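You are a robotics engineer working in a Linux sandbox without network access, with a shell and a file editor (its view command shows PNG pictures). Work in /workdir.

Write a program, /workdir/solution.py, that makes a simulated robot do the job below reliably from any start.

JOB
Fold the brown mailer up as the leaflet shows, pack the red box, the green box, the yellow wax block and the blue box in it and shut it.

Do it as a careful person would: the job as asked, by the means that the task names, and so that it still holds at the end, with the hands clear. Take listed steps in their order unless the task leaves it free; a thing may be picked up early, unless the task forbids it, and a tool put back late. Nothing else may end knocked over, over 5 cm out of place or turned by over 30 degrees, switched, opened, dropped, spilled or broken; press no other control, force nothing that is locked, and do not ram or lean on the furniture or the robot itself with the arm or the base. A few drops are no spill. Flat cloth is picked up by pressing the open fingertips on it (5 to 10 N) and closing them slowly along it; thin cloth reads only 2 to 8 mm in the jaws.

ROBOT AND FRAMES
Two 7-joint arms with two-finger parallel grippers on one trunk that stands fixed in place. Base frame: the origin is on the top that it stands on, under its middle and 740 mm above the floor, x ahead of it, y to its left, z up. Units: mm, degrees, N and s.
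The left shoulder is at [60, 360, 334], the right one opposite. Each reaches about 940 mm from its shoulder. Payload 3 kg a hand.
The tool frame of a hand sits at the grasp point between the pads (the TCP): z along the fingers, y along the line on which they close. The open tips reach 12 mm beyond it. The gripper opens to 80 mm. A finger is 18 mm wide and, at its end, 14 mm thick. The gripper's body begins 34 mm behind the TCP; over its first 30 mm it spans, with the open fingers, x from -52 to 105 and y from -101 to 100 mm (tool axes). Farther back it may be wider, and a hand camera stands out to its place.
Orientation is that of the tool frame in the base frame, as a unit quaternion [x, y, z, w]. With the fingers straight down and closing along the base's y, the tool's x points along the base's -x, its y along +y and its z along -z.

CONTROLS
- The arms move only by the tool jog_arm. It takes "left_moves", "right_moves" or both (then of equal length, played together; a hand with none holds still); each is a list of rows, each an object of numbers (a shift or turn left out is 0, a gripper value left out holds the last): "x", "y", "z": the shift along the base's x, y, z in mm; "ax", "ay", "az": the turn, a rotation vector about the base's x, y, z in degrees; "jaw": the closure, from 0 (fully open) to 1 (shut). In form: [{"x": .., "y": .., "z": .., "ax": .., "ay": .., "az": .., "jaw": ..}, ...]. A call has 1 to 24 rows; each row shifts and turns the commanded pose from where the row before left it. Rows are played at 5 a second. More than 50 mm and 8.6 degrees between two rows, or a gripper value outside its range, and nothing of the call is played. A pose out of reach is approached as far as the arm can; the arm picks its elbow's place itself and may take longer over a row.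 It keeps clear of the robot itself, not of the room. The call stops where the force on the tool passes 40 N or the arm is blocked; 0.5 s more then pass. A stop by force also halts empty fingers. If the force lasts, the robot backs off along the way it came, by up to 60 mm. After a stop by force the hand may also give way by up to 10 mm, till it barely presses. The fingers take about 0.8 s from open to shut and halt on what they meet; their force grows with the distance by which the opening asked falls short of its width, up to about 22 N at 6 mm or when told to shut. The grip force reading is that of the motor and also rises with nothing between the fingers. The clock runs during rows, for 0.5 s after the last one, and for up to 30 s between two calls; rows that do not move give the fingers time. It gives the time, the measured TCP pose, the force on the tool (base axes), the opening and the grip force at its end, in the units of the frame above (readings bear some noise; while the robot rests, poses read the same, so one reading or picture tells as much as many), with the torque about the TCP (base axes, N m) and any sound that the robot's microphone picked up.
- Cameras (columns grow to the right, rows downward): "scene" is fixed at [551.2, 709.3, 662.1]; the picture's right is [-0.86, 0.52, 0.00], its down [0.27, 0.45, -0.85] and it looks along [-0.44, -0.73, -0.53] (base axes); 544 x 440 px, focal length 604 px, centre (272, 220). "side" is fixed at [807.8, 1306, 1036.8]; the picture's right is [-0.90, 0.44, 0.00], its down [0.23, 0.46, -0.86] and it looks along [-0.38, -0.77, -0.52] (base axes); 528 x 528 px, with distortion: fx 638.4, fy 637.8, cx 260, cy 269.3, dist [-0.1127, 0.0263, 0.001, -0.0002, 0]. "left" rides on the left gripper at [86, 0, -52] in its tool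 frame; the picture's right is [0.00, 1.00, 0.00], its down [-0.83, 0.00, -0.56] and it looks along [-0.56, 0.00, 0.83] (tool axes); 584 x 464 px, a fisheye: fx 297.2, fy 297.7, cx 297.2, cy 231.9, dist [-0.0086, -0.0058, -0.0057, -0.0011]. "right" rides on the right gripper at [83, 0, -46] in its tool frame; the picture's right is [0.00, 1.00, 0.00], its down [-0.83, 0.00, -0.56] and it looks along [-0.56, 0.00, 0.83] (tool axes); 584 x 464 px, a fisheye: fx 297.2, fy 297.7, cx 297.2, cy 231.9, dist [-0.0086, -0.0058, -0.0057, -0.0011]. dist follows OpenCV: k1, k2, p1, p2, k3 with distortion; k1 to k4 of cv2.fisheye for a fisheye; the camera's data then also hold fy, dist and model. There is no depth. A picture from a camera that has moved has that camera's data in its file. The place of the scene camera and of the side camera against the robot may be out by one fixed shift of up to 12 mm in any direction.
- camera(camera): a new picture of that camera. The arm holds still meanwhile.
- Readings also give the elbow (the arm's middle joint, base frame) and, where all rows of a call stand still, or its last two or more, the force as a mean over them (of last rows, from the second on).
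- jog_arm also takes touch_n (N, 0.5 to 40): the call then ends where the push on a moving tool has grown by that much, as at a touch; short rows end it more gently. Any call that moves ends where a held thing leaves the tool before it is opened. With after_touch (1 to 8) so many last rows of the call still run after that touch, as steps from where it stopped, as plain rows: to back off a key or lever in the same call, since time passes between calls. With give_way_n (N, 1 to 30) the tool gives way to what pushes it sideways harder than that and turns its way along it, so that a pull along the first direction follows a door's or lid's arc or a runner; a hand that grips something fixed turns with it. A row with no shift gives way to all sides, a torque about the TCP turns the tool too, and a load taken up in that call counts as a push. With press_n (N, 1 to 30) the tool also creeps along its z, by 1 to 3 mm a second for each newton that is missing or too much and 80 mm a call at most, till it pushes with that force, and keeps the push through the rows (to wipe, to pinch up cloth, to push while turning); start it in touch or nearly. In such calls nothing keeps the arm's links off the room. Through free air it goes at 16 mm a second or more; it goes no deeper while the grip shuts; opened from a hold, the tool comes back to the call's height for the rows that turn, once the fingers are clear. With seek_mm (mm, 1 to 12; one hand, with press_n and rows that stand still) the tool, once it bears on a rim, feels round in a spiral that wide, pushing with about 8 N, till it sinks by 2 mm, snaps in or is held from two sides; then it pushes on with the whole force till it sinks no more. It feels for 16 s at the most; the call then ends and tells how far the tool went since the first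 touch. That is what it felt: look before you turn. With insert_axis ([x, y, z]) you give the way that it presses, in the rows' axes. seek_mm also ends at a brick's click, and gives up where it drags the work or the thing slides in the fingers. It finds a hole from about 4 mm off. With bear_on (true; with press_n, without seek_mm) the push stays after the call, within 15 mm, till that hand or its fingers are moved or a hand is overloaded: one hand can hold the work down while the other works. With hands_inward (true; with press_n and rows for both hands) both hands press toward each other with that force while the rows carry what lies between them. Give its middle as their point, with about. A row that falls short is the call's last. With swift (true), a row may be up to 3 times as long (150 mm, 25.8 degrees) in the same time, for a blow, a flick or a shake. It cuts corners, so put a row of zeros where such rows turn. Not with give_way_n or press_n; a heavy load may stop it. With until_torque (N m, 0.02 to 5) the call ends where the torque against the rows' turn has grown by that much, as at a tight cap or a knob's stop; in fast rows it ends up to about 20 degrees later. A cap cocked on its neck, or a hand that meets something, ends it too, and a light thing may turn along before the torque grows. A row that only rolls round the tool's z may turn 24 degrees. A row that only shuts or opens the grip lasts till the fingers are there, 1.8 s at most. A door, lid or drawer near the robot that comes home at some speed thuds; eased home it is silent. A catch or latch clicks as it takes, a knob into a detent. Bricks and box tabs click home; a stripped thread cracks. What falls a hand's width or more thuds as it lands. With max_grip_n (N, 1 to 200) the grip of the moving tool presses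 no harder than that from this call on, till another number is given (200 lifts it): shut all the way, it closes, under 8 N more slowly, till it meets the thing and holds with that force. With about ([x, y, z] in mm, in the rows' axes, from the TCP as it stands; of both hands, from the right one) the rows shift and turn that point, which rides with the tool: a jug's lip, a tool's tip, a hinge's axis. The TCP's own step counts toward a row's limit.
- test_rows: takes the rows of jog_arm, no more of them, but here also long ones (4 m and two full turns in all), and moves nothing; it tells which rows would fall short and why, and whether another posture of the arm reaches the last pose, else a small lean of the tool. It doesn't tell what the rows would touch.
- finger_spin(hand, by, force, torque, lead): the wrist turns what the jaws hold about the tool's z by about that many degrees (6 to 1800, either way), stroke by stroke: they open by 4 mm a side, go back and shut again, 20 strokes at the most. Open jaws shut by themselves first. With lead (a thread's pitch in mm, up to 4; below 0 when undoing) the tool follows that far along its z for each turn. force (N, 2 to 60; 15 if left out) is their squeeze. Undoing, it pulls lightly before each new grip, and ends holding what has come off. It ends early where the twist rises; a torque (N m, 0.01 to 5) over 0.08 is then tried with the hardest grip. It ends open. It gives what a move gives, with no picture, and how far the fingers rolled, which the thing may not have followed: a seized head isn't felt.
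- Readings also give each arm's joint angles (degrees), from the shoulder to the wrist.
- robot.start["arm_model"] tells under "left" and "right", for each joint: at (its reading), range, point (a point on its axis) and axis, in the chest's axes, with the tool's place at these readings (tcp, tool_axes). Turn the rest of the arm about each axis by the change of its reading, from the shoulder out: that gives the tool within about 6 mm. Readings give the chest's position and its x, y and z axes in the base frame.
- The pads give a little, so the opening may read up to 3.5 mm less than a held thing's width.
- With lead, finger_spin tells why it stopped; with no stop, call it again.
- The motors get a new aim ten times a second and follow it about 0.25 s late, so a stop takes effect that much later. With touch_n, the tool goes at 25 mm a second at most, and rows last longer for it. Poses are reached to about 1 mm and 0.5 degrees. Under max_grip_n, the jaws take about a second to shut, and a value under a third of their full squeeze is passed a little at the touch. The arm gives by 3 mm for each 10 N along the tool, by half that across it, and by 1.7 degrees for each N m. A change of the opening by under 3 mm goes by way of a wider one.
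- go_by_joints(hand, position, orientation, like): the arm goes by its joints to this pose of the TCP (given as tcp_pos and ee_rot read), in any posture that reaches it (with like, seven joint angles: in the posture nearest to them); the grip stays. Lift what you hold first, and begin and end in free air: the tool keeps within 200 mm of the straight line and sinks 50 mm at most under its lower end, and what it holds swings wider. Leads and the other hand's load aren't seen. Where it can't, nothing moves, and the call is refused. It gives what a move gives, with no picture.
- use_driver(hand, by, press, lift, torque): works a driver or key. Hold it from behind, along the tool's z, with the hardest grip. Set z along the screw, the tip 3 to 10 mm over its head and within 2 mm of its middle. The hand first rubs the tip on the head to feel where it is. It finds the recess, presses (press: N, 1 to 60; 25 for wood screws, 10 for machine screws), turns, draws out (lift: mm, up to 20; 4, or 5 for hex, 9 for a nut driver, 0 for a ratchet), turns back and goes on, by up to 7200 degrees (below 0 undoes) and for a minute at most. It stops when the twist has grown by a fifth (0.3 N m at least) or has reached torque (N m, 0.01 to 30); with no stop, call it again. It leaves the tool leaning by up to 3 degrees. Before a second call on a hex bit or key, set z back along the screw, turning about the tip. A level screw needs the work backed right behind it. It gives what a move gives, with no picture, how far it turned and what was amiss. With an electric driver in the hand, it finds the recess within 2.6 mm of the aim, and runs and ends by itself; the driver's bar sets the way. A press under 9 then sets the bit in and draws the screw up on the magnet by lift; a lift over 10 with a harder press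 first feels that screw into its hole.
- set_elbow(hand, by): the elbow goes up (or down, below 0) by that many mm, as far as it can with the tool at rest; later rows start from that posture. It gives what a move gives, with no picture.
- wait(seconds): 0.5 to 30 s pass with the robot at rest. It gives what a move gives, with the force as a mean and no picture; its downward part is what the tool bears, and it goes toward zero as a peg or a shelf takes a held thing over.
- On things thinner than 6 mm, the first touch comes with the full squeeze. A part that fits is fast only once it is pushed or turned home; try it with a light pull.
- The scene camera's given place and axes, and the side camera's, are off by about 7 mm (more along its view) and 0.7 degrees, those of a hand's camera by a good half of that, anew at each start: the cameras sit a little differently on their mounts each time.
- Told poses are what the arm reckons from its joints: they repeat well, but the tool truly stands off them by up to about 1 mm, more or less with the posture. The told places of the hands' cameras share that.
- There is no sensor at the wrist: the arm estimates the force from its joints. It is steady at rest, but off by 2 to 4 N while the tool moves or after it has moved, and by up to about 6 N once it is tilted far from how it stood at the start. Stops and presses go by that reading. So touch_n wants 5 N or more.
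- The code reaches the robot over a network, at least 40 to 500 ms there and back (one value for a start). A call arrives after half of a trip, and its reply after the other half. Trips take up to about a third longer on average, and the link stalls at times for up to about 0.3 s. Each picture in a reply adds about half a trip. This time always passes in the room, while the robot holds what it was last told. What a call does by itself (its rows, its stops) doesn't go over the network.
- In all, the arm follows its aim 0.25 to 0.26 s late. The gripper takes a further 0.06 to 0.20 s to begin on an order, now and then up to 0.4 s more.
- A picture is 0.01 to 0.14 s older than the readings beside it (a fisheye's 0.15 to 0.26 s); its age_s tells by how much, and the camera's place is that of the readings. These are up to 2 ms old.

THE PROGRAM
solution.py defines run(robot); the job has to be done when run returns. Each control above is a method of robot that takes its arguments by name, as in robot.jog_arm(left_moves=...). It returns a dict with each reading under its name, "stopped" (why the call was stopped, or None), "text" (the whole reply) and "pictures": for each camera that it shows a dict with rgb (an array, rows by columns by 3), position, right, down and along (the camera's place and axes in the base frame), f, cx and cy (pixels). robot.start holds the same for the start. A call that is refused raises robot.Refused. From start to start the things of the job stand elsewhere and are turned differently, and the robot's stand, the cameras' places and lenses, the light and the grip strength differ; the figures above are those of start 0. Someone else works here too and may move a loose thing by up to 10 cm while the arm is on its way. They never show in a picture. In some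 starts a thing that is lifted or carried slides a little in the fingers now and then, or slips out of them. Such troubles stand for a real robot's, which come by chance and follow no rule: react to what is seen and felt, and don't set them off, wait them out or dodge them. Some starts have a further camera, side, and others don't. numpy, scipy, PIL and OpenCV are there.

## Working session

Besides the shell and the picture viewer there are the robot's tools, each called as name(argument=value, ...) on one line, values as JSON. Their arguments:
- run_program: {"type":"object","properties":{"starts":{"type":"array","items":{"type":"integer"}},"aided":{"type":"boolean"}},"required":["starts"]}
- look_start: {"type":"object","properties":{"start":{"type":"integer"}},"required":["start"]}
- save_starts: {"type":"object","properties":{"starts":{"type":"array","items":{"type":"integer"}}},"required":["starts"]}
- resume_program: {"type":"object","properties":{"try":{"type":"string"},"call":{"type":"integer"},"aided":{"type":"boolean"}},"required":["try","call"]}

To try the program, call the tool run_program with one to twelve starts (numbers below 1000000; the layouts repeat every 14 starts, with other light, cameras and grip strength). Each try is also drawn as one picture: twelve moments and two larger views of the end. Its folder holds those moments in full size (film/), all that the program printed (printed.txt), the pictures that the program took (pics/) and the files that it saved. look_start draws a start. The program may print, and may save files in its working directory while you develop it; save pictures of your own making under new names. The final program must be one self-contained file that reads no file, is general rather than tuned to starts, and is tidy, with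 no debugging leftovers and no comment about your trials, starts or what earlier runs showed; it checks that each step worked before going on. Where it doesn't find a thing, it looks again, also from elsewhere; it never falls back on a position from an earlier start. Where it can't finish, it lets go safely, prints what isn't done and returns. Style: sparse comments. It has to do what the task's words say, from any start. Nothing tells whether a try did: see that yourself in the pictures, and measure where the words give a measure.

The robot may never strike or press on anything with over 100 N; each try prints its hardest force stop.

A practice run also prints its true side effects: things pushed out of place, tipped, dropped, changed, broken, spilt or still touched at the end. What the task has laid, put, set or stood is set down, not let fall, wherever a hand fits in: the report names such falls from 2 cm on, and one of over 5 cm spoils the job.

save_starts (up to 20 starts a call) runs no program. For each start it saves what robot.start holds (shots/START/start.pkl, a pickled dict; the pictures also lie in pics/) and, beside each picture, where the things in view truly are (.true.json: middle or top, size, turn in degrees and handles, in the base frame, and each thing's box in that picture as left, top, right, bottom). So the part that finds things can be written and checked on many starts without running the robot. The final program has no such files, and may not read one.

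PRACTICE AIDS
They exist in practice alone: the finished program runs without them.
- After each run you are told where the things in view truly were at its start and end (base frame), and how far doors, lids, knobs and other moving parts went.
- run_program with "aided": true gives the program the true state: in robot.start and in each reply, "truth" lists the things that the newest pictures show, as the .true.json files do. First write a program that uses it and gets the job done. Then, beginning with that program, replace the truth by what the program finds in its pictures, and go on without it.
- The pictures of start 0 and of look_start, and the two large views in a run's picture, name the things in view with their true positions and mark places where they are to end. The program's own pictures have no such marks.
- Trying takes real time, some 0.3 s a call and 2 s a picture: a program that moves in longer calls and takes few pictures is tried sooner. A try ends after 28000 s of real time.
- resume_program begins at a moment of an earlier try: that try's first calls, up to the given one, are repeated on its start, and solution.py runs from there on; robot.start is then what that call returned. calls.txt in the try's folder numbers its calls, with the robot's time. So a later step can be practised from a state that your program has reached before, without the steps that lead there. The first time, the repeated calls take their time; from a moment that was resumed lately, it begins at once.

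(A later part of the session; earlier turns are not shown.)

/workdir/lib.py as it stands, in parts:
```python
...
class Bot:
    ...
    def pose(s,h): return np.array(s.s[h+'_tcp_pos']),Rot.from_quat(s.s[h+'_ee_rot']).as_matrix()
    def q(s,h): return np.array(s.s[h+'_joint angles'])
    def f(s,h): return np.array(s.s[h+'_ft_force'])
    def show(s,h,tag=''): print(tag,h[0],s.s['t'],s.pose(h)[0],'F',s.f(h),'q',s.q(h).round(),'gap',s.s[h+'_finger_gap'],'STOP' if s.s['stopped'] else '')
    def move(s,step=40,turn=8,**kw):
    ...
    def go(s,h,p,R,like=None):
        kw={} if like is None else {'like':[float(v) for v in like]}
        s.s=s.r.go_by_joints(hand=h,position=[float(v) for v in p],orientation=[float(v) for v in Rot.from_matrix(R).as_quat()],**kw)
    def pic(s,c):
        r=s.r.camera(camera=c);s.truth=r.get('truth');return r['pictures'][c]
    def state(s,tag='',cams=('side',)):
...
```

```bash
cd /workdir
cat > core.py <<'E'
import cv2
import numpy as np
from scipy.optimize import least_squares
from scipy.spatial import cKDTree
from scipy.spatial.transform import Rotation as Rot

# Everything is reckoned in a frame in which the mailer lies on the -y side: the
# arm on that side is NEAR, the other one FAR. The arms are mirror images.
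NEAR, FAR = 0, 1
FLIP = np.array([1.0, -1.0, 1.0])
UP = np.array([0.0, 0.0, 1.0])
TIP = 12.0


class Failed(Exception):
    pass


def vec(*a):
    return np.array(a, float)


def unit(a):
    return a / (np.linalg.norm(a, axis=-1, keepdims=True) + 1e-12)


def sin(a):
    return np.sin(np.radians(a))


def cos(a):
    return np.cos(np.radians(a))


def wrap(a, period=360.0):
    return (a + period / 2) % period - period / 2


def turn(axis, angle):
    i, j = [(1, 2), (2, 0), (0, 1)][axis]
    R = np.zeros(np.shape(angle) + (3, 3))
    R[..., axis, axis] = 1
    R[..., i, i] = R[..., j, j] = cos(angle)
    R[..., j, i] = sin(angle)
    R[..., i, j] = -R[..., j, i]
    return R


def hand(heading, lean=0.0, toward=0.0):
    """Fingers down, camera toward `heading`, wrist leaning toward `toward`."""
    tilt = turn(2, toward) @ turn(1, lean) @ turn(2, -toward)
    return tilt @ turn(2, heading) @ np.diag([1.0, -1.0, -1.0])


def rotvec(R):
    return Rot.from_matrix(R).as_rotvec(degrees=True)


def mirrored(p, R):
    return p * FLIP, R * np.outer(FLIP, FLIP)


def between(start, path, step, angle):
    """Cuts a path of (position, rotation, opening) into short steps."""
    out = []
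    for goal in path:
        (p, R, g), (p1, R1, g1) = start, goal
        w = rotvec(R1 @ R.T)
        n = max(1, int(np.ceil(max(np.linalg.norm(p1 - p) / step, np.linalg.norm(w) / angle,
                                   abs(g1 - g) / 20) - 1e-6)))
        for f in np.arange(1, n + 1) / n:
            out.append((p + f * (p1 - p), Rot.from_rotvec(f * w, degrees=True).as_matrix() @ R,
                        g + f * (g1 - g)))
        start = goal
    return out


# ---------------------------------------------------------------- arm model

SHOULDER = vec(60, -360, 334)
OFFSETS = np.array([[0, 0, 0], [0, 0, 0], [0, 0, 316], [82.5, 0, 0], [-82.5, 0, 384], [0, 0, 0],
                    [-88, 0, 207]])
LOW = vec(-164, -99, -164, 6, -164, -33, -209)
HIGH = vec(164, 99, 164, 174, 164, 179, 119)
CAPSULES = [
    (0, (0, 0, -200), (0, 0, -100), 58), (0, (0, -75, 0), (0, 75, 0), 57),
    (0, (0, 0, -130), (0, -70, 0), 57), (1, (0, 70, 0), (0, 0, 130), 57),
    (1, (0, 0, 130), (0, 0, 230), 57), (2, (0, 0, -80), (82, 55, 0), 55),
    (3, (0, -60, 0), (0, 60, 0), 52), (3, (0, -55, 0), (-82, 0, 80), 55),
    (3, (-82, 0, 80), (-82, 0, 170), 57), (4, (0, 30, -200), (0, 85, -120), 35),
    (4, (0, 85, -120), (0, 85, -20), 35), (4, (0, 0, 0), (0, 80, 0), 50),
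    (5, (0, 0, 0), (-88, 0, 0), 47), (5, (-88, 0, -40), (-88, 0, 60), 46),
    (6, (0, 0, -132), (0, -85, -132), 24), (6, (0, -80, -56), (0, 80, -56), 23),
    (6, (0, -72, -76), (0, 72, -76), 29), (6, (-34, 0, -60), (-34, 0, -74), 22),
    (6, (30, 0, -92), (80, 0, -70), 8), (6, (90, 0, -58), (90, 0, -58), 20)]
TRUNK = [((0, 0, 0), (0, 0, 45), 52), ((-85, 0, 110), (30, 0, 110), 30),
         ((0, 0, 110), (-160, 0, 1020), 19), ((-150, 0, 1050), (-150, 0, 1050), 90)]
TRUNK += [c for y in (-360, 360) for c in (((60, y, 0), (60, y, 140), 66),
                                           ((-20, y, 0), (20, y, 0), 92))]


def beads(a, b, r):
    n = int(np.ceil(np.linalg.norm(np.subtract(b, a)) / (0.8 * r))) + 1
    return [(*c, r) for c in np.linspace(a, b, n)]


BALLS = np.array([(link, *b) for link, *c in CAPSULES for b in beads(*c)])
BALL_LINK, BALL_R = BALLS[:, 0].astype(int), BALLS[:, 4]
TRUNK_BALLS = np.array([b for c in TRUNK for b in beads(*c)])


def links(q):
    """Origins and axes of the near arm's links; the last is the tool frame."""
    p, R = SHOULDER + np.zeros((len(q), 3)), np.eye(3)
    ps, Rs = [], []
    for i in range(7):
        p = p + R @ OFFSETS[i]
        R = R @ turn(1 if i % 2 else 2, q[:, i])
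        ps.append(p)
        Rs.append(R)
    return np.stack(ps, 1), np.stack(Rs, 1)


def tool_pose(arm, q):
    ps, Rs = links(q[None])
    return mirrored(ps[0, 6], Rs[0, 6]) if arm == FAR else (ps[0, 6], Rs[0, 6])


def solve(arm, p, R, q, rounds):
    """Least-motion inverse kinematics from each of the postures q."""
    if arm == FAR:
        p, R = mirrored(p, R)
    for k in range(rounds + 1):
        ps, Rs = links(q)
        e = np.c_[(p - ps[:, 6]) / 300, np.radians(rotvec(R @ Rs[:, 6].transpose(0, 2, 1)))]
        done = np.abs(e).max(1) < 1e-3
        if k == rounds or done.all():
            return q, done
        axes = np.stack([Rs[:, i, :, 1 if i % 2 else 2] for i in range(7)], 1)
        Jt = np.concatenate([np.cross(axes, ps[:, 6:] - ps) / 300, axes], 2)
        gram = Jt.transpose(0, 2, 1) @ Jt + 1e-3 * np.eye(6)
        dq = np.degrees(Jt @ np.linalg.solve(gram, e[..., None]))[..., 0]
        q = np.clip(q + dq / np.maximum(1, np.abs(dq).max(1, keepdims=True) / 25), LOW, HIGH)


def body(arm, q, gap):
    """Balls that cover the arm, the four on the fingers last."""
    ps, Rs = links(q)
    fingers = [(0, s * (gap / 2 + y), z) for s in (-1, 1) for y, z in ((6, 2), (15, -22))]
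    link = np.r_[BALL_LINK, [6] * 4]
    c = ps[:, link] + (Rs[:, link] @ np.r_[BALLS[:, 1:4], fingers][..., None])[..., 0]
    return c * FLIP if arm == FAR else c, np.r_[BALL_R, [11] * 4], link


def gap_between(c, r, c2, r2):
    d2 = (c ** 2).sum(-1)[..., None] + (c2 ** 2).sum(-1)[..., None, :] - 2 * c @ np.swapaxes(c2, -1, -2)
    return (np.sqrt(np.maximum(d2, 0)) - r[:, None] - r2).min((-1, -2))


def clearance(arm, q, gap, others=None, things=None):
    """Least distance from the robot, the bounds of the work space and the things."""
    c, r, link = body(arm, q, gap)
    outer, inner = link >= 5, link <= 1
    d = np.minimum(gap_between(c[:, link >= 2], r[link >= 2], TRUNK_BALLS[:, :3], TRUNK_BALLS[:, 3]),
                   gap_between(c[:, link >= 4], r[link >= 4], c[:, inner], r[inner]))
    if others is not None:
        d = np.minimum(d, gap_between(c, r, *others))
    x, y, z = c.transpose(2, 0, 1)
    room = np.minimum.reduce([(400 + 0.72 * z - x) * 0.81, (230 + 0.72 * z + x) * 0.81, 690 - x,
                              800 - np.abs(y), np.maximum(700 - z, 330 - np.abs(x - 100))])
    d = np.minimum(d, (room - r).min(1) + 10)
    d = np.minimum(d, (z - r)[:, (link >= 2) & (link < 6)].min(1) - 30)
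    if things is not None:
        near = things.query(c[:, link >= 3], distance_upper_bound=120)[0] - r[link >= 3]
        d = np.minimum.reduce([d, near.min(1), (z - r)[:, outer].min(1) - 25])
    return d


def postures(arm, path, others=None, things=None, hint=None):
    """Ways for the arm to follow the path, the roomiest first: (room, joint angles)."""
    seeds = np.random.default_rng(0).uniform([-60, -60, -110, 80, -120, 0, -200],
                                             [150, 70, 110, 165, 120, 140, 110], (120, 7))
    q, ok = solve(arm, *path[0][:2], seeds if hint is None else np.r_[[hint], seeds], 40)
    q = q[ok]
    q = q[np.sort(np.unique(np.round(q / 12), axis=0, return_index=True)[1])]
    room, trail = np.full(len(q), 45.0), q[:, None]
    for p, R, g in path[:1] + between(path[0], path[1:], 25, 10):
        if len(q):
            q1, ok = solve(arm, p, R, q, 6)
            ok &= np.abs(q1 - q).max(1) < 30
            slack = (np.minimum(q1 - LOW, HIGH - q1) * vec(2, 2, 2, 4, 2, 2, 2)).min(1)
            room = np.minimum.reduce([room, slack, clearance(arm, q1, g, others)])
            if things is not None:
                c, r, link = body(arm, q1, g)
                upper = (link >= 3) & (link <= 4)
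                room = np.minimum(room, (things.query(c[:, upper])[0] - r[upper]).min(1))
            q, room, trail = q1[ok], room[ok], np.concatenate([trail, q1[:, None]], 1)[ok]
    if not len(q):
        return []
    elbow = links(trail[:, trail.shape[1] // 2])[0][:, 3, 2]
    merit = room + 0.03 * elbow - 0.01 * np.abs(np.diff(trail, axis=1)).sum((1, 2))
    if hint is not None:
        merit -= 0.04 * np.abs(trail[:, 0] - hint).max(1)
    return [(room[i], trail[i]) for i in np.argsort(-merit)]


def route(arm, q0, q1, gap, others, things):
    """Postures that lead from q0 to q1 on straight lines in joint space."""
    ends = clearance(arm, np.array([q0, q1]), gap, others, things)

    def free(a, b):
        q = np.linspace(a, b, int(np.abs(b - a).max() / 2.5) + 2)
        need = np.minimum(25, np.minimum(ends[0] - 3 + 0.6 * np.abs(q - q0).max(1),
                                         ends[1] - 3 + 0.6 * np.abs(q - q1).max(1)))
        p = links(q)[0][:, 6]
        if (np.linalg.norm(p - np.linspace(p[0], p[-1], len(p)), axis=1).max() > 170
                or p[:, 2].min() < min(p[0, 2], p[-1, 2]) - 40):
            return False
        return all((clearance(arm, q[k::4], gap, others, things) >= need[k::4]).all()
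                   for k in range(min(4, len(q))))

    if free(q0, q1):
        return [q1]
    rng = np.random.default_rng(1)
    trees = [[q0]], [[q1]]
    for k in range(900):
        via = q0 + rng.uniform(-0.1, 1.1) * (q1 - q0) + rng.normal(0, rng.uniform(5, 20 + k / 10), 7)
        via = np.clip(via - vec(0, 8, 0, 8, 0, 0, 0), LOW + 6, HIGH - 6)
        if clearance(arm, via[None], gap, others, things)[0] < 28:
            continue
        joined = []
        for tree in trees:
            nearest = min(tree, key=lambda way: np.abs(way[-1] - via).max())
            for way in tree[:1] + [nearest] * (len(nearest) > 1):
                if free(way[-1], via):
                    tree.append(way + [via])
                    joined.append(way)
                    break
        if len(joined) == 2:
            return joined[0][1:] + [via] + joined[1][::-1]
    return None


# ---------------------------------------------------------------- the robot

class Arms:
    def __init__(self, robot, mirror):
        self.robot, self.reading = robot, robot.start
        self.names = ("left", "right") if mirror else ("right", "left")
        self.flip = FLIP if mirror else np.ones(3)
        self.aim = [(*self.pose(a), self.gap(a)) for a in (NEAR, FAR)]
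        self.things = None

    def read(self, arm, what):
        return np.array(self.reading[f"{self.names[arm]}_{what}"], float)

    def convert(self, p, R):
        return p * self.flip, R * np.outer(self.flip, self.flip)

    def pose(self, arm):
        return self.convert(self.read(arm, "tcp_pos"), Rot.from_quat(self.read(arm, "ee_rot")).as_matrix())

    def joints(self, arm):
        return self.read(arm, "joint angles")

    def gap(self, arm):
        return float(self.read(arm, "finger_gap"))

    def force(self, arm):
        return self.read(arm, "ft_force") * self.flip

    def balls(self, arm):
        c, r, _ = body(arm, self.joints(arm)[None], self.gap(arm))
        return c[0], r

    def wait(self, seconds):
        self.reading = self.robot.wait(seconds=seconds)

    def move(self, arm, path, speed=100.0, spin=40.0, **options):
        """Follows the path in straight lines; False if a touch ended it."""
        steps = between(self.aim[arm], path, speed / 5, spin / 5)
        self.heard = ""
        for k in range(0, len(steps), 24):
            rows = []
            for p, R, g in steps[k:k + 24]:
                shift, swing = self.convert(p - self.aim[arm][0], R @ self.aim[arm][1].T)
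                values = [*shift, *rotvec(swing), np.clip(1 - g / 80, 0, 1)]
                rows.append(dict(zip(("x", "y", "z", "ax", "ay", "az", "jaw"), map(float, values))))
                self.aim[arm] = p, R, g
            self.reading = self.robot.jog_arm(**{self.names[arm] + "_moves": rows}, **options)
            self.heard += self.reading["text"]
            why = self.reading["stopped"]
            if why or "out of reach" in self.reading["text"]:
                self.aim[arm] = (*self.pose(arm), self.aim[arm][2])
                if why and "as was asked" in why:
                    return False
                raise Failed(f"the {self.names[arm]} arm {why or 'fell short'}")
        return True

    def shift(self, arm, by, gap=None, **options):
        p, R, g = self.aim[arm]
        return self.move(arm, [(p + by, R, g if gap is None else gap)], **options)

    def go(self, arm, q):
        way = route(arm, self.joints(arm), q, self.gap(arm), self.balls(1 - arm), self.things)
        for via in way or []:
            p, R = tool_pose(arm, via)
            position, axes = self.convert(p, R)
            try:
                self.reading = self.robot.go_by_joints(
                    hand=self.names[arm], position=position.tolist(),
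                    orientation=Rot.from_matrix(axes).as_quat().tolist(), like=via.tolist())
            except self.robot.Refused:
                return False
            if self.reading["stopped"]:
                self.aim[arm] = (*self.pose(arm), self.aim[arm][2])
                raise Failed(f"the {self.names[arm]} arm {self.reading['stopped']}")
            self.aim[arm] = p, R, self.aim[arm][2]
        return way is not None

    def approach(self, arm, *paths):
        """Brings the hand to the start of the path that suits the arm best and returns it."""
        options = []
        for k, path in enumerate(paths):
            ways = postures(arm, path, self.balls(1 - arm), self.things, self.joints(arm))
            options += [(3 * rank + k - ways[0][0], trail[0], path)
                        for rank, (room, trail) in enumerate(ways[:4]) if room > 3]
        for _, q, path in sorted(options, key=lambda o: o[0]):
            if self.go(arm, q):
                if abs(self.aim[arm][2] - path[0][2]) > 1:
                    self.move(arm, path[:1])
                return path
        raise Failed(f"the {self.names[arm]} arm finds no free way")

    def picture(self, camera):
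        name = camera if isinstance(camera, str) else self.names[camera]
        return self.framed(self.robot.camera(camera=name)["pictures"][name])

    def framed(self, picture):
        return {**picture, **{k: np.array(picture[k]) * self.flip for k in ("position", "right", "down", "along")}}
E
cat > model.py <<'E'
from core import *


# ---------------------------------------------------------------- the mailer

# The blank in its own frame: u across, v toward the lid, z up; sides are +1 and -1.
# Each panel has its parent, a point on its crease, the way it points and its outline.
CARD = 3.0
HALF_U, HALF_V = 102.5, 63.5


def symmetric(half):
    return half + [(-u, v) for u, v in half[::-1]]


PANELS = {
    "floor": (None, (0, 0), (0, 1), symmetric([(102.5, -63.5), (102.5, 63.5)])),
    "front": ("floor", (0, -63.5), (0, -1), symmetric([(99.5, -126), (99.5, -63.5)])),
    "back": ("floor", (0, 63.5), (0, 1), symmetric([(99.5, 63.5), (99.5, 126.5)])),
    "lid": ("back", (0, 126.5), (0, 1), symmetric([(92, 126.5), (92, 250)])),
    "tuck": ("lid", (0, 250), (0, 1), symmetric([(87, 250), (87, 287), (81, 301), (67, 307)]))}
for s in (1, -1):
    for name, parent, u0, outline in [
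            ("front ear", "front", 99.5, [(99.5, -124), (134, -122), (159.5, -109), (159.5, -67), (99.5, -67)]),
            ("back ear", "back", 99.5, [(99.5, 67), (159.5, 67), (159.5, 109), (134, 122), (99.5, 124)]),
            ("outer", "floor", 102.5, [(102.5, -64.5), (166, -64.5), (166, 64.5), (102.5, 64.5)]),
            ("rim", ("outer", s), 166, [(166, -61), (173, -61), (173, 61), (166, 61)]),
            ("inner", ("rim", s), 173, [(173, -61), (234.5, -58), (234.5, 58), (173, 61)]),
            ("wing", "lid", 92, [(92, 128), (104, 131), (118, 139), (129, 152), (140, 172), (146, 190),
                                 (146, 224), (92, 242)])]:
        PANELS[name, s] = (parent, (s * u0, 0), (s, 0), [(s * u, v) for u, v in outline[::s]])


class Mailer:
    def __init__(self, x, y, yaw, angles=()):
        self.place = vec(x, y, yaw)
        self.angles = {**dict.fromkeys(PANELS, 0.0), **dict(angles)}

    def at(self, *p):
        return vec(*self.place[:2], 0) + turn(2, self.place[2]) @ vec(*p)

    def local(self, p):
        return (p - vec(*self.place[:2], 0)) @ turn(2, self.place[2])

    def path(self, path):
        return [(self.at(*p), turn(2, self.place[2]) @ R, g) for p, R, g in path]

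    def frames(self):
        """For each panel, the turn and shift that take the flat blank's points to it."""
        out = {None: (turn(2, self.place[2]), vec(*self.place[:2], CARD / 2))}
        for name, (parent, crease, (du, dv), _) in PANELS.items():
            R, t = out[parent]
            fold = turn(0, dv * self.angles[name]) if dv else turn(1, -du * self.angles[name])
            c = vec(*crease, 0)
            out[name] = R @ fold, t + R @ (c - fold @ c)
        return out

    def cloud(self, names=PANELS):
        frames = self.frames()
        return np.concatenate([GRIDS[n] @ frames[n][0].T + frames[n][1] for n in names])


def grid(outline, step=8.0):
    ring = np.array(outline, np.float32)
    us, vs = (np.linspace(a, b, int((b - a) / step) + 2) for a, b in zip(ring.min(0), ring.max(0)))
    return np.array([(u, v, 0) for u in us for v in vs
                     if cv2.pointPolygonTest(ring, (float(u), float(v)), True) > -1])


GRIDS = {name: grid(panel[3]) for name, panel in PANELS.items()}
E
cat > dev.py <<'E'
from model import *
import time
np.set_printoptions(precision=1,suppress=True,linewidth=200)
TN={'front wall':'front','back wall':'back','lid':'lid','tuck flap':'tuck'}
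SN={'front ear':'front ear','back ear':'back ear','outer wall':'outer','wall top':'rim','inner wall':'inner','lid wing':'wing'}
def key(n,mirror):
    n=n[13:]
    if n in TN: return TN[n]
    s,r=n.split(' ',1);return SN[r],(1 if s=='right' else -1)*(-1 if mirror else 1)
def short(k): return k if isinstance(k,str) else (k[0][0]+'e' if 'ear' in k[0] else k[0])+'+-'[k[1]<0]
def angs(a): return ' '.join(f'{short(k)}={v:.0f}' for k,v in a.items() if abs(v)>1.5)
class Spy:
    """logs odd reply lines, keeps the newest truth"""
    def __init__(s,r): s._r=r;s.start=r.start;s.Refused=r.Refused;s.truth=r.start.get('truth');s.n=0
    def __getattr__(s,m):
        def f(**k):
            s.n+=1
            try: r=getattr(s._r,m)(**k)
            except s.Refused as e: print('  !refused',s.n,m,str(e)[:200]);raise
            if r.get('truth') is not None: s.truth=r['truth']
            ex=[l.split('; the commanded')[0][:170] for l in r['text'].split('\n') if not l.startswith(('t:','left_','right_','left joints','right joints','chest','stops so','taken')) and 'as was asked' not in l]
            if ex: print('  !',s.n,m,ex)
            if m=='go_by_joints':
                d=np.abs(np.array(r[k['hand']+'_joint angles'])-k['like']).max()
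                if d>4: print('  !posture off',s.n,np.array(k['like']).round(),r[k['hand']+'_joint angles'])
            return r
        return f
def begin(robot,mirror=False):
    r=Spy(robot)
    if 'left_tcp_pos' not in r.start: r.start=r.wait(seconds=.5)
    return Arms(r,mirror)
def truth(A,tag='',cams=('side',),M=None):
    for c in cams: A.picture(c)
    T=A.robot.truth;T=T['things'] if isinstance(T,dict) else T;mir=A.flip[1]<0
    t=[t for t in T if t['name']=='brown mailer'][0]
    a={key(t['name'],mir):t['now'] for t in T if 'now' in t and 'mailer' in t['name']};a={k:a[k] for k in PANELS if k in a}
    m=Mailer(t['centre'][0],t['centre'][1]*A.flip[1],wrap(180-t['yaw']) if mir else t['yaw'],{**(M.angles if M else {}),**a})
    if tag is not None: print(f'#{A.robot.n}',tag,m.place,f"z{t['centre'][2]:.0f} tilt{t['tilt']}" if t['tilt'] or t['centre'][2]>2 else '',angs(a))
    return m
def show(A,arm,tag='',M=None):
    p=A.pose(arm)[0];print(f'#{A.robot.n}',tag,'NF'[arm],'t',A.reading['t'],M.local(p) if M else p,'err',p-A.aim[arm][0],'F',A.force(arm),'q',A.joints(arm).round().astype(int),'gap',A.gap(arm))
def best(arm,path,others=None,things=None):
    w=postures(arm,path,others,things)
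    return (round(w[0][0]),w[0][1][0].round().astype(int),w[0][1][-1].round().astype(int)) if w else None
E
cat > t.py <<'E'
from dev import *
t=time.time()
for cx in (240,270,300):
  for y in (-150,-120):
    for hd in (0,90,180,270):
        print(cx,y,hd,best(NEAR,[(vec(cx-320,y,80),hand(hd),0),(vec(cx-320,y,12),hand(hd),0),(vec(cx-290,y,130),hand(hd),0)]))
print(time.time()-t)
E
python3 t.py
```

```text
240 -150 0 None
240 -150 90 (2, array([ 79,  16,  56, 155, 139, -21,  83]), array([ 33,  17,  96, 158, 143, -30,  73]))
240 -150 180 (5, array([ 61,  28,  77, 160, 113, -30,  20]), array([ 33,  19,  97, 158, 141, -30, -14]))
240 -150 270 None
240 -120 0 (-13, array([  54,  -60,   97,  169,   90,   60, -113]), array([  60,  -62,   81,  174,   77,   63, -113]))
240 -120 90 (-19, array([  56,  -73,   99,  169,   95,   72, -203]), array([  58,  -75,   85,  173,   83,   76, -205]))
240 -120 180 (-13, array([ 53, -55,  96, 169,  88,  54,  67]), array([ 61, -57,  79, 174,  75,  58,  68]))
240 -120 270 (3, array([ 55, -67,  98, 169,  93,  66, -23]), array([ 59, -69,  83, 173,  81,  70, -24]))
270 -150 0 None
270 -150 90 None
270 -150 180 None
270 -150 270 None
270 -120 0 None
270 -120 90 (-55, array([ 71,  18,  54, 153, 138, -22,  74]), array([ 31,  15,  87, 154, 147, -29,  58]))
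270 -120 180 None
270 -120 270 (-62, array([  75,   17,   50,  152,  143,  -21, -111]), array([  34,   12,   82,  153,  155,  -28, -131]))
300 -150 0 None
300 -150 90 None
300 -150 180 None
300 -150 270 None
300 -120 0 None
300 -120 90 (-56, array([ 68,  15,  51, 154, 143, -20,  62]), array([ 22,  13,  89, 155, 152, -28,  45]))
300 -120 180 None
300 -120 270 (-57, array([  68,   15,   51,  154,  143,  -20, -117]), array([  22,   13,   89,  155,  151,  -28, -133]))
0.969275712966919
```

```bash
cd /workdir && ls && cat core.py
```

```text
__pycache__
cam.py
col.py
core.py
dev.py
kin.py
lib.py
model.py
pics
runs
shots
solution.py
start0
t.py
v
import cv2
import numpy as np
from scipy.optimize import least_squares
from scipy.spatial import cKDTree
from scipy.spatial.transform import Rotation as Rot

# Everything is reckoned in a frame in which the mailer lies on the -y side: the
# arm on that side is NEAR, the other one FAR. The arms are mirror images.
NEAR, FAR = 0, 1
FLIP = np.array([1.0, -1.0, 1.0])
UP = np.array([0.0, 0.0, 1.0])
TIP = 12.0


class Failed(Exception):
    pass


def vec(*a):
    return np.array(a, float)


def unit(a):
    return a / (np.linalg.norm(a, axis=-1, keepdims=True) + 1e-12)


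def sin(a):
    return np.sin(np.radians(a))


def cos(a):
    return np.cos(np.radians(a))


def wrap(a, period=360.0):
    return (a + period / 2) % period - period / 2


def turn(axis, angle):
    i, j = [(1, 2), (2, 0), (0, 1)][axis]
    R = np.zeros(np.shape(angle) + (3, 3))
    R[..., axis, axis] = 1
    R[..., i, i] = R[..., j, j] = cos(angle)
    R[..., j, i] = sin(angle)
    R[..., i, j] = -R[..., j, i]
    return R


def hand(heading, lean=0.0, toward=0.0):
    """Fingers down, camera toward `heading`, wrist leaning toward `toward`."""
    tilt = turn(2, toward) @ turn(1, lean) @ turn(2, -toward)
    return tilt @ turn(2, heading) @ np.diag([1.0, -1.0, -1.0])


def rotvec(R):
    return Rot.from_matrix(R).as_rotvec(degrees=True)


def mirrored(p, R):
    return p * FLIP, R * np.outer(FLIP, FLIP)


def between(start, path, step, angle):
    """Cuts a path of (position, rotation, opening) into short steps."""
    out = []
    for goal in path:
        (p, R, g), (p1, R1, g1) = start, goal
        w = rotvec(R1 @ R.T)
        n = max(1, int(np.ceil(max(np.linalg.norm(p1 - p) / step, np.linalg.norm(w) / angle,
                                   abs(g1 - g) / 20) - 1e-6)))
        for f in np.arange(1, n + 1) / n:
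            out.append((p + f * (p1 - p), Rot.from_rotvec(f * w, degrees=True).as_matrix() @ R,
                        g + f * (g1 - g)))
        start = goal
    return out


# ---------------------------------------------------------------- arm model

SHOULDER = vec(60, -360, 334)
OFFSETS = np.array([[0, 0, 0], [0, 0, 0], [0, 0, 316], [82.5, 0, 0], [-82.5, 0, 384], [0, 0, 0],
                    [-88, 0, 207]])
LOW = vec(-164, -99, -164, 6, -164, -33, -209)
HIGH = vec(164, 99, 164, 174, 164, 179, 119)
CAPSULES = [
    (0, (0, 0, -200), (0, 0, -100), 58), (0, (0, -75, 0), (0, 75, 0), 57),
    (0, (0, 0, -130), (0, -70, 0), 57), (1, (0, 70, 0), (0, 0, 130), 57),
    (1, (0, 0, 130), (0, 0, 230), 57), (2, (0, 0, -80), (82, 55, 0), 55),
    (3, (0, -60, 0), (0, 60, 0), 52), (3, (0, -55, 0), (-82, 0, 80), 55),
    (3, (-82, 0, 80), (-82, 0, 170), 57), (4, (0, 30, -200), (0, 85, -120), 35),
    (4, (0, 85, -120), (0, 85, -20), 35), (4, (0, 0, 0), (0, 80, 0), 50),
    (5, (0, 0, 0), (-88, 0, 0), 47), (5, (-88, 0, -40), (-88, 0, 60), 46),
    (6, (0, 0, -132), (0, -85, -132), 24), (6, (0, -80, -56), (0, 80, -56), 23),
    (6, (0, -72, -76), (0, 72, -76), 29), (6, (-34, 0, -60), (-34, 0, -74), 22),
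    (6, (30, 0, -92), (80, 0, -70), 8), (6, (90, 0, -58), (90, 0, -58), 20)]
TRUNK = [((0, 0, 0), (0, 0, 45), 52), ((-85, 0, 110), (30, 0, 110), 30),
         ((0, 0, 110), (-160, 0, 1020), 19), ((-150, 0, 1050), (-150, 0, 1050), 90)]
TRUNK += [c for y in (-360, 360) for c in (((60, y, 0), (60, y, 140), 66),
                                           ((-20, y, 0), (20, y, 0), 92))]


def beads(a, b, r):
    n = int(np.ceil(np.linalg.norm(np.subtract(b, a)) / (0.8 * r))) + 1
    return [(*c, r) for c in np.linspace(a, b, n)]


BALLS = np.array([(link, *b) for link, *c in CAPSULES for b in beads(*c)])
BALL_LINK, BALL_R = BALLS[:, 0].astype(int), BALLS[:, 4]
TRUNK_BALLS = np.array([b for c in TRUNK for b in beads(*c)])


def links(q):
    """Origins and axes of the near arm's links; the last is the tool frame."""
    p, R = SHOULDER + np.zeros((len(q), 3)), np.eye(3)
    ps, Rs = [], []
    for i in range(7):
        p = p + R @ OFFSETS[i]
        R = R @ turn(1 if i % 2 else 2, q[:, i])
        ps.append(p)
        Rs.append(R)
    return np.stack(ps, 1), np.stack(Rs, 1)


def tool_pose(arm, q):
    ps, Rs = links(q[None])
    return mirrored(ps[0, 6], Rs[0, 6]) if arm == FAR else (ps[0, 6], Rs[0, 6])


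def solve(arm, p, R, q, rounds):
    """Least-motion inverse kinematics from each of the postures q."""
    if arm == FAR:
        p, R = mirrored(p, R)
    for k in range(rounds + 1):
        ps, Rs = links(q)
        e = np.c_[(p - ps[:, 6]) / 300, np.radians(rotvec(R @ Rs[:, 6].transpose(0, 2, 1)))]
        done = np.abs(e).max(1) < 1e-3
        if k == rounds or done.all():
            return q, done
        axes = np.stack([Rs[:, i, :, 1 if i % 2 else 2] for i in range(7)], 1)
        Jt = np.concatenate([np.cross(axes, ps[:, 6:] - ps) / 300, axes], 2)
        gram = Jt.transpose(0, 2, 1) @ Jt + 1e-3 * np.eye(6)
        dq = np.degrees(Jt @ np.linalg.solve(gram, e[..., None]))[..., 0]
        q = np.clip(q + dq / np.maximum(1, np.abs(dq).max(1, keepdims=True) / 25), LOW, HIGH)


def body(arm, q, gap):
    """Balls that cover the arm, the four on the fingers last."""
    ps, Rs = links(q)
    fingers = [(0, s * (gap / 2 + y), z) for s in (-1, 1) for y, z in ((6, 2), (15, -22))]
    link = np.r_[BALL_LINK, [6] * 4]
    c = ps[:, link] + (Rs[:, link] @ np.r_[BALLS[:, 1:4], fingers][..., None])[..., 0]
    return c * FLIP if arm == FAR else c, np.r_[BALL_R, [11] * 4], link


def gap_between(c, r, c2, r2):
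    d2 = (c ** 2).sum(-1)[..., None] + (c2 ** 2).sum(-1)[..., None, :] - 2 * c @ np.swapaxes(c2, -1, -2)
    return (np.sqrt(np.maximum(d2, 0)) - r[:, None] - r2).min((-1, -2))


def clearance(arm, q, gap, others=None, things=None):
    """Least distance from the robot, the bounds of the work space and the things."""
    c, r, link = body(arm, q, gap)
    outer, inner = link >= 5, link <= 1
    d = np.minimum(gap_between(c[:, link >= 2], r[link >= 2], TRUNK_BALLS[:, :3], TRUNK_BALLS[:, 3]),
                   gap_between(c[:, link >= 4], r[link >= 4], c[:, inner], r[inner]))
    if others is not None:
        d = np.minimum(d, gap_between(c, r, *others))
    x, y, z = c.transpose(2, 0, 1)
    room = np.minimum.reduce([(400 + 0.72 * z - x) * 0.81, (230 + 0.72 * z + x) * 0.81, 690 - x,
                              800 - np.abs(y), np.maximum(700 - z, 330 - np.abs(x - 100))])
    d = np.minimum(d, (room - r).min(1) + 10)
    d = np.minimum(d, (z - r)[:, (link >= 2) & (link < 6)].min(1) - 30)
    if things is not None:
        near = things.query(c[:, link >= 3], distance_upper_bound=120)[0] - r[link >= 3]
        d = np.minimum.reduce([d, near.min(1), (z - r)[:, outer].min(1) - 25])
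    return d


def postures(arm, path, others=None, things=None, hint=None):
    """Ways for the arm to follow the path, the roomiest first: (room, joint angles)."""
    seeds = np.random.default_rng(0).uniform([-60, -60, -110, 80, -120, 0, -200],
                                             [150, 70, 110, 165, 120, 140, 110], (120, 7))
    q, ok = solve(arm, *path[0][:2], seeds if hint is None else np.r_[[hint], seeds], 40)
    q = q[ok]
    q = q[np.sort(np.unique(np.round(q / 12), axis=0, return_index=True)[1])]
    room, trail = np.full(len(q), 45.0), q[:, None]
    for p, R, g in path[:1] + between(path[0], path[1:], 25, 10):
        if len(q):
            q1, ok = solve(arm, p, R, q, 6)
            ok &= np.abs(q1 - q).max(1) < 30
            slack = (np.minimum(q1 - LOW, HIGH - q1) * vec(2, 2, 2, 4, 2, 2, 2)).min(1)
            room = np.minimum.reduce([room, slack, clearance(arm, q1, g, others)])
            if things is not None:
                c, r, link = body(arm, q1, g)
                upper = (link >= 3) & (link <= 4)
                room = np.minimum(room, (things.query(c[:, upper])[0] - r[upper]).min(1))
            q, room, trail = q1[ok], room[ok], np.concatenate([trail, q1[:, None]], 1)[ok]
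    if not len(q):
        return []
    elbow = links(trail[:, trail.shape[1] // 2])[0][:, 3, 2]
    merit = room + 0.03 * elbow - 0.01 * np.abs(np.diff(trail, axis=1)).sum((1, 2))
    if hint is not None:
        merit -= 0.04 * np.abs(trail[:, 0] - hint).max(1)
    return [(room[i], trail[i]) for i in np.argsort(-merit)]


def route(arm, q0, q1, gap, others, things):
    """Postures that lead from q0 to q1 on straight lines in joint space."""
    ends = clearance(arm, np.array([q0, q1]), gap, others, things)

    def free(a, b):
        q = np.linspace(a, b, int(np.abs(b - a).max() / 2.5) + 2)
        need = np.minimum(25, np.minimum(ends[0] - 3 + 0.6 * np.abs(q - q0).max(1),
                                         ends[1] - 3 + 0.6 * np.abs(q - q1).max(1)))
        p = links(q)[0][:, 6]
        if (np.linalg.norm(p - np.linspace(p[0], p[-1], len(p)), axis=1).max() > 170
                or p[:, 2].min() < min(p[0, 2], p[-1, 2]) - 40):
            return False
        return all((clearance(arm, q[k::4], gap, others, things) >= need[k::4]).all()
                   for k in range(min(4, len(q))))

    if free(q0, q1):
        return [q1]
    rng = np.random.default_rng(1)
    trees = [[q0]], [[q1]]
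    for k in range(900):
        via = q0 + rng.uniform(-0.1, 1.1) * (q1 - q0) + rng.normal(0, rng.uniform(5, 20 + k / 10), 7)
        via = np.clip(via - vec(0, 8, 0, 8, 0, 0, 0), LOW + 6, HIGH - 6)
        if clearance(arm, via[None], gap, others, things)[0] < 28:
            continue
        joined = []
        for tree in trees:
            nearest = min(tree, key=lambda way: np.abs(way[-1] - via).max())
            for way in tree[:1] + [nearest] * (len(nearest) > 1):
                if free(way[-1], via):
                    tree.append(way + [via])
                    joined.append(way)
                    break
        if len(joined) == 2:
            return joined[0][1:] + [via] + joined[1][::-1]
    return None


# ---------------------------------------------------------------- the robot

class Arms:
    def __init__(self, robot, mirror):
        self.robot, self.reading = robot, robot.start
        self.names = ("left", "right") if mirror else ("right", "left")
        self.flip = FLIP if mirror else np.ones(3)
        self.aim = [(*self.pose(a), self.gap(a)) for a in (NEAR, FAR)]
        self.things = None

    def read(self, arm, what):
        return np.array(self.reading[f"{self.names[arm]}_{what}"], float)

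    def convert(self, p, R):
        return p * self.flip, R * np.outer(self.flip, self.flip)

    def pose(self, arm):
        return self.convert(self.read(arm, "tcp_pos"), Rot.from_quat(self.read(arm, "ee_rot")).as_matrix())

    def joints(self, arm):
        return self.read(arm, "joint angles")

    def gap(self, arm):
        return float(self.read(arm, "finger_gap"))

    def force(self, arm):
        return self.read(arm, "ft_force") * self.flip

    def balls(self, arm):
        c, r, _ = body(arm, self.joints(arm)[None], self.gap(arm))
        return c[0], r

    def wait(self, seconds):
        self.reading = self.robot.wait(seconds=seconds)

    def move(self, arm, path, speed=100.0, spin=40.0, **options):
        """Follows the path in straight lines; False if a touch ended it."""
        steps = between(self.aim[arm], path, speed / 5, spin / 5)
        self.heard = ""
        for k in range(0, len(steps), 24):
            rows = []
            for p, R, g in steps[k:k + 24]:
                shift, swing = self.convert(p - self.aim[arm][0], R @ self.aim[arm][1].T)
                values = [*shift, *rotvec(swing), np.clip(1 - g / 80, 0, 1)]
                rows.append(dict(zip(("x", "y", "z", "ax", "ay", "az", "jaw"), map(float, values))))
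                self.aim[arm] = p, R, g
            self.reading = self.robot.jog_arm(**{self.names[arm] + "_moves": rows}, **options)
            self.heard += self.reading["text"]
            why = self.reading["stopped"]
            if why or "out of reach" in self.reading["text"]:
                self.aim[arm] = (*self.pose(arm), self.aim[arm][2])
                if why and "as was asked" in why:
                    return False
                raise Failed(f"the {self.names[arm]} arm {why or 'fell short'}")
        return True

    def shift(self, arm, by, gap=None, **options):
        p, R, g = self.aim[arm]
        return self.move(arm, [(p + by, R, g if gap is None else gap)], **options)

    def go(self, arm, q):
        way = route(arm, self.joints(arm), q, self.gap(arm), self.balls(1 - arm), self.things)
        for via in way or []:
            p, R = tool_pose(arm, via)
            position, axes = self.convert(p, R)
            try:
                self.reading = self.robot.go_by_joints(
                    hand=self.names[arm], position=position.tolist(),
                    orientation=Rot.from_matrix(axes).as_quat().tolist(), like=via.tolist())
            except self.robot.Refused:
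                return False
            if self.reading["stopped"]:
                self.aim[arm] = (*self.pose(arm), self.aim[arm][2])
                raise Failed(f"the {self.names[arm]} arm {self.reading['stopped']}")
            self.aim[arm] = p, R, self.aim[arm][2]
        return way is not None

    def approach(self, arm, *paths):
        """Brings the hand to the start of the path that suits the arm best and returns it."""
        options = []
        for k, path in enumerate(paths):
            ways = postures(arm, path, self.balls(1 - arm), self.things, self.joints(arm))
            options += [(3 * rank + k - ways[0][0], trail[0], path)
                        for rank, (room, trail) in enumerate(ways[:4]) if room > 3]
        for _, q, path in sorted(options, key=lambda o: o[0]):
            if self.go(arm, q):
                if abs(self.aim[arm][2] - path[0][2]) > 1:
                    self.move(arm, path[:1])
                return path
        raise Failed(f"the {self.names[arm]} arm finds no free way")

    def picture(self, camera):
        name = camera if isinstance(camera, str) else self.names[camera]
        return self.framed(self.robot.camera(camera=name)["pictures"][name])

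    def framed(self, picture):
        return {**picture, **{k: np.array(picture[k]) * self.flip for k in ("position", "right", "down", "along")}}
```

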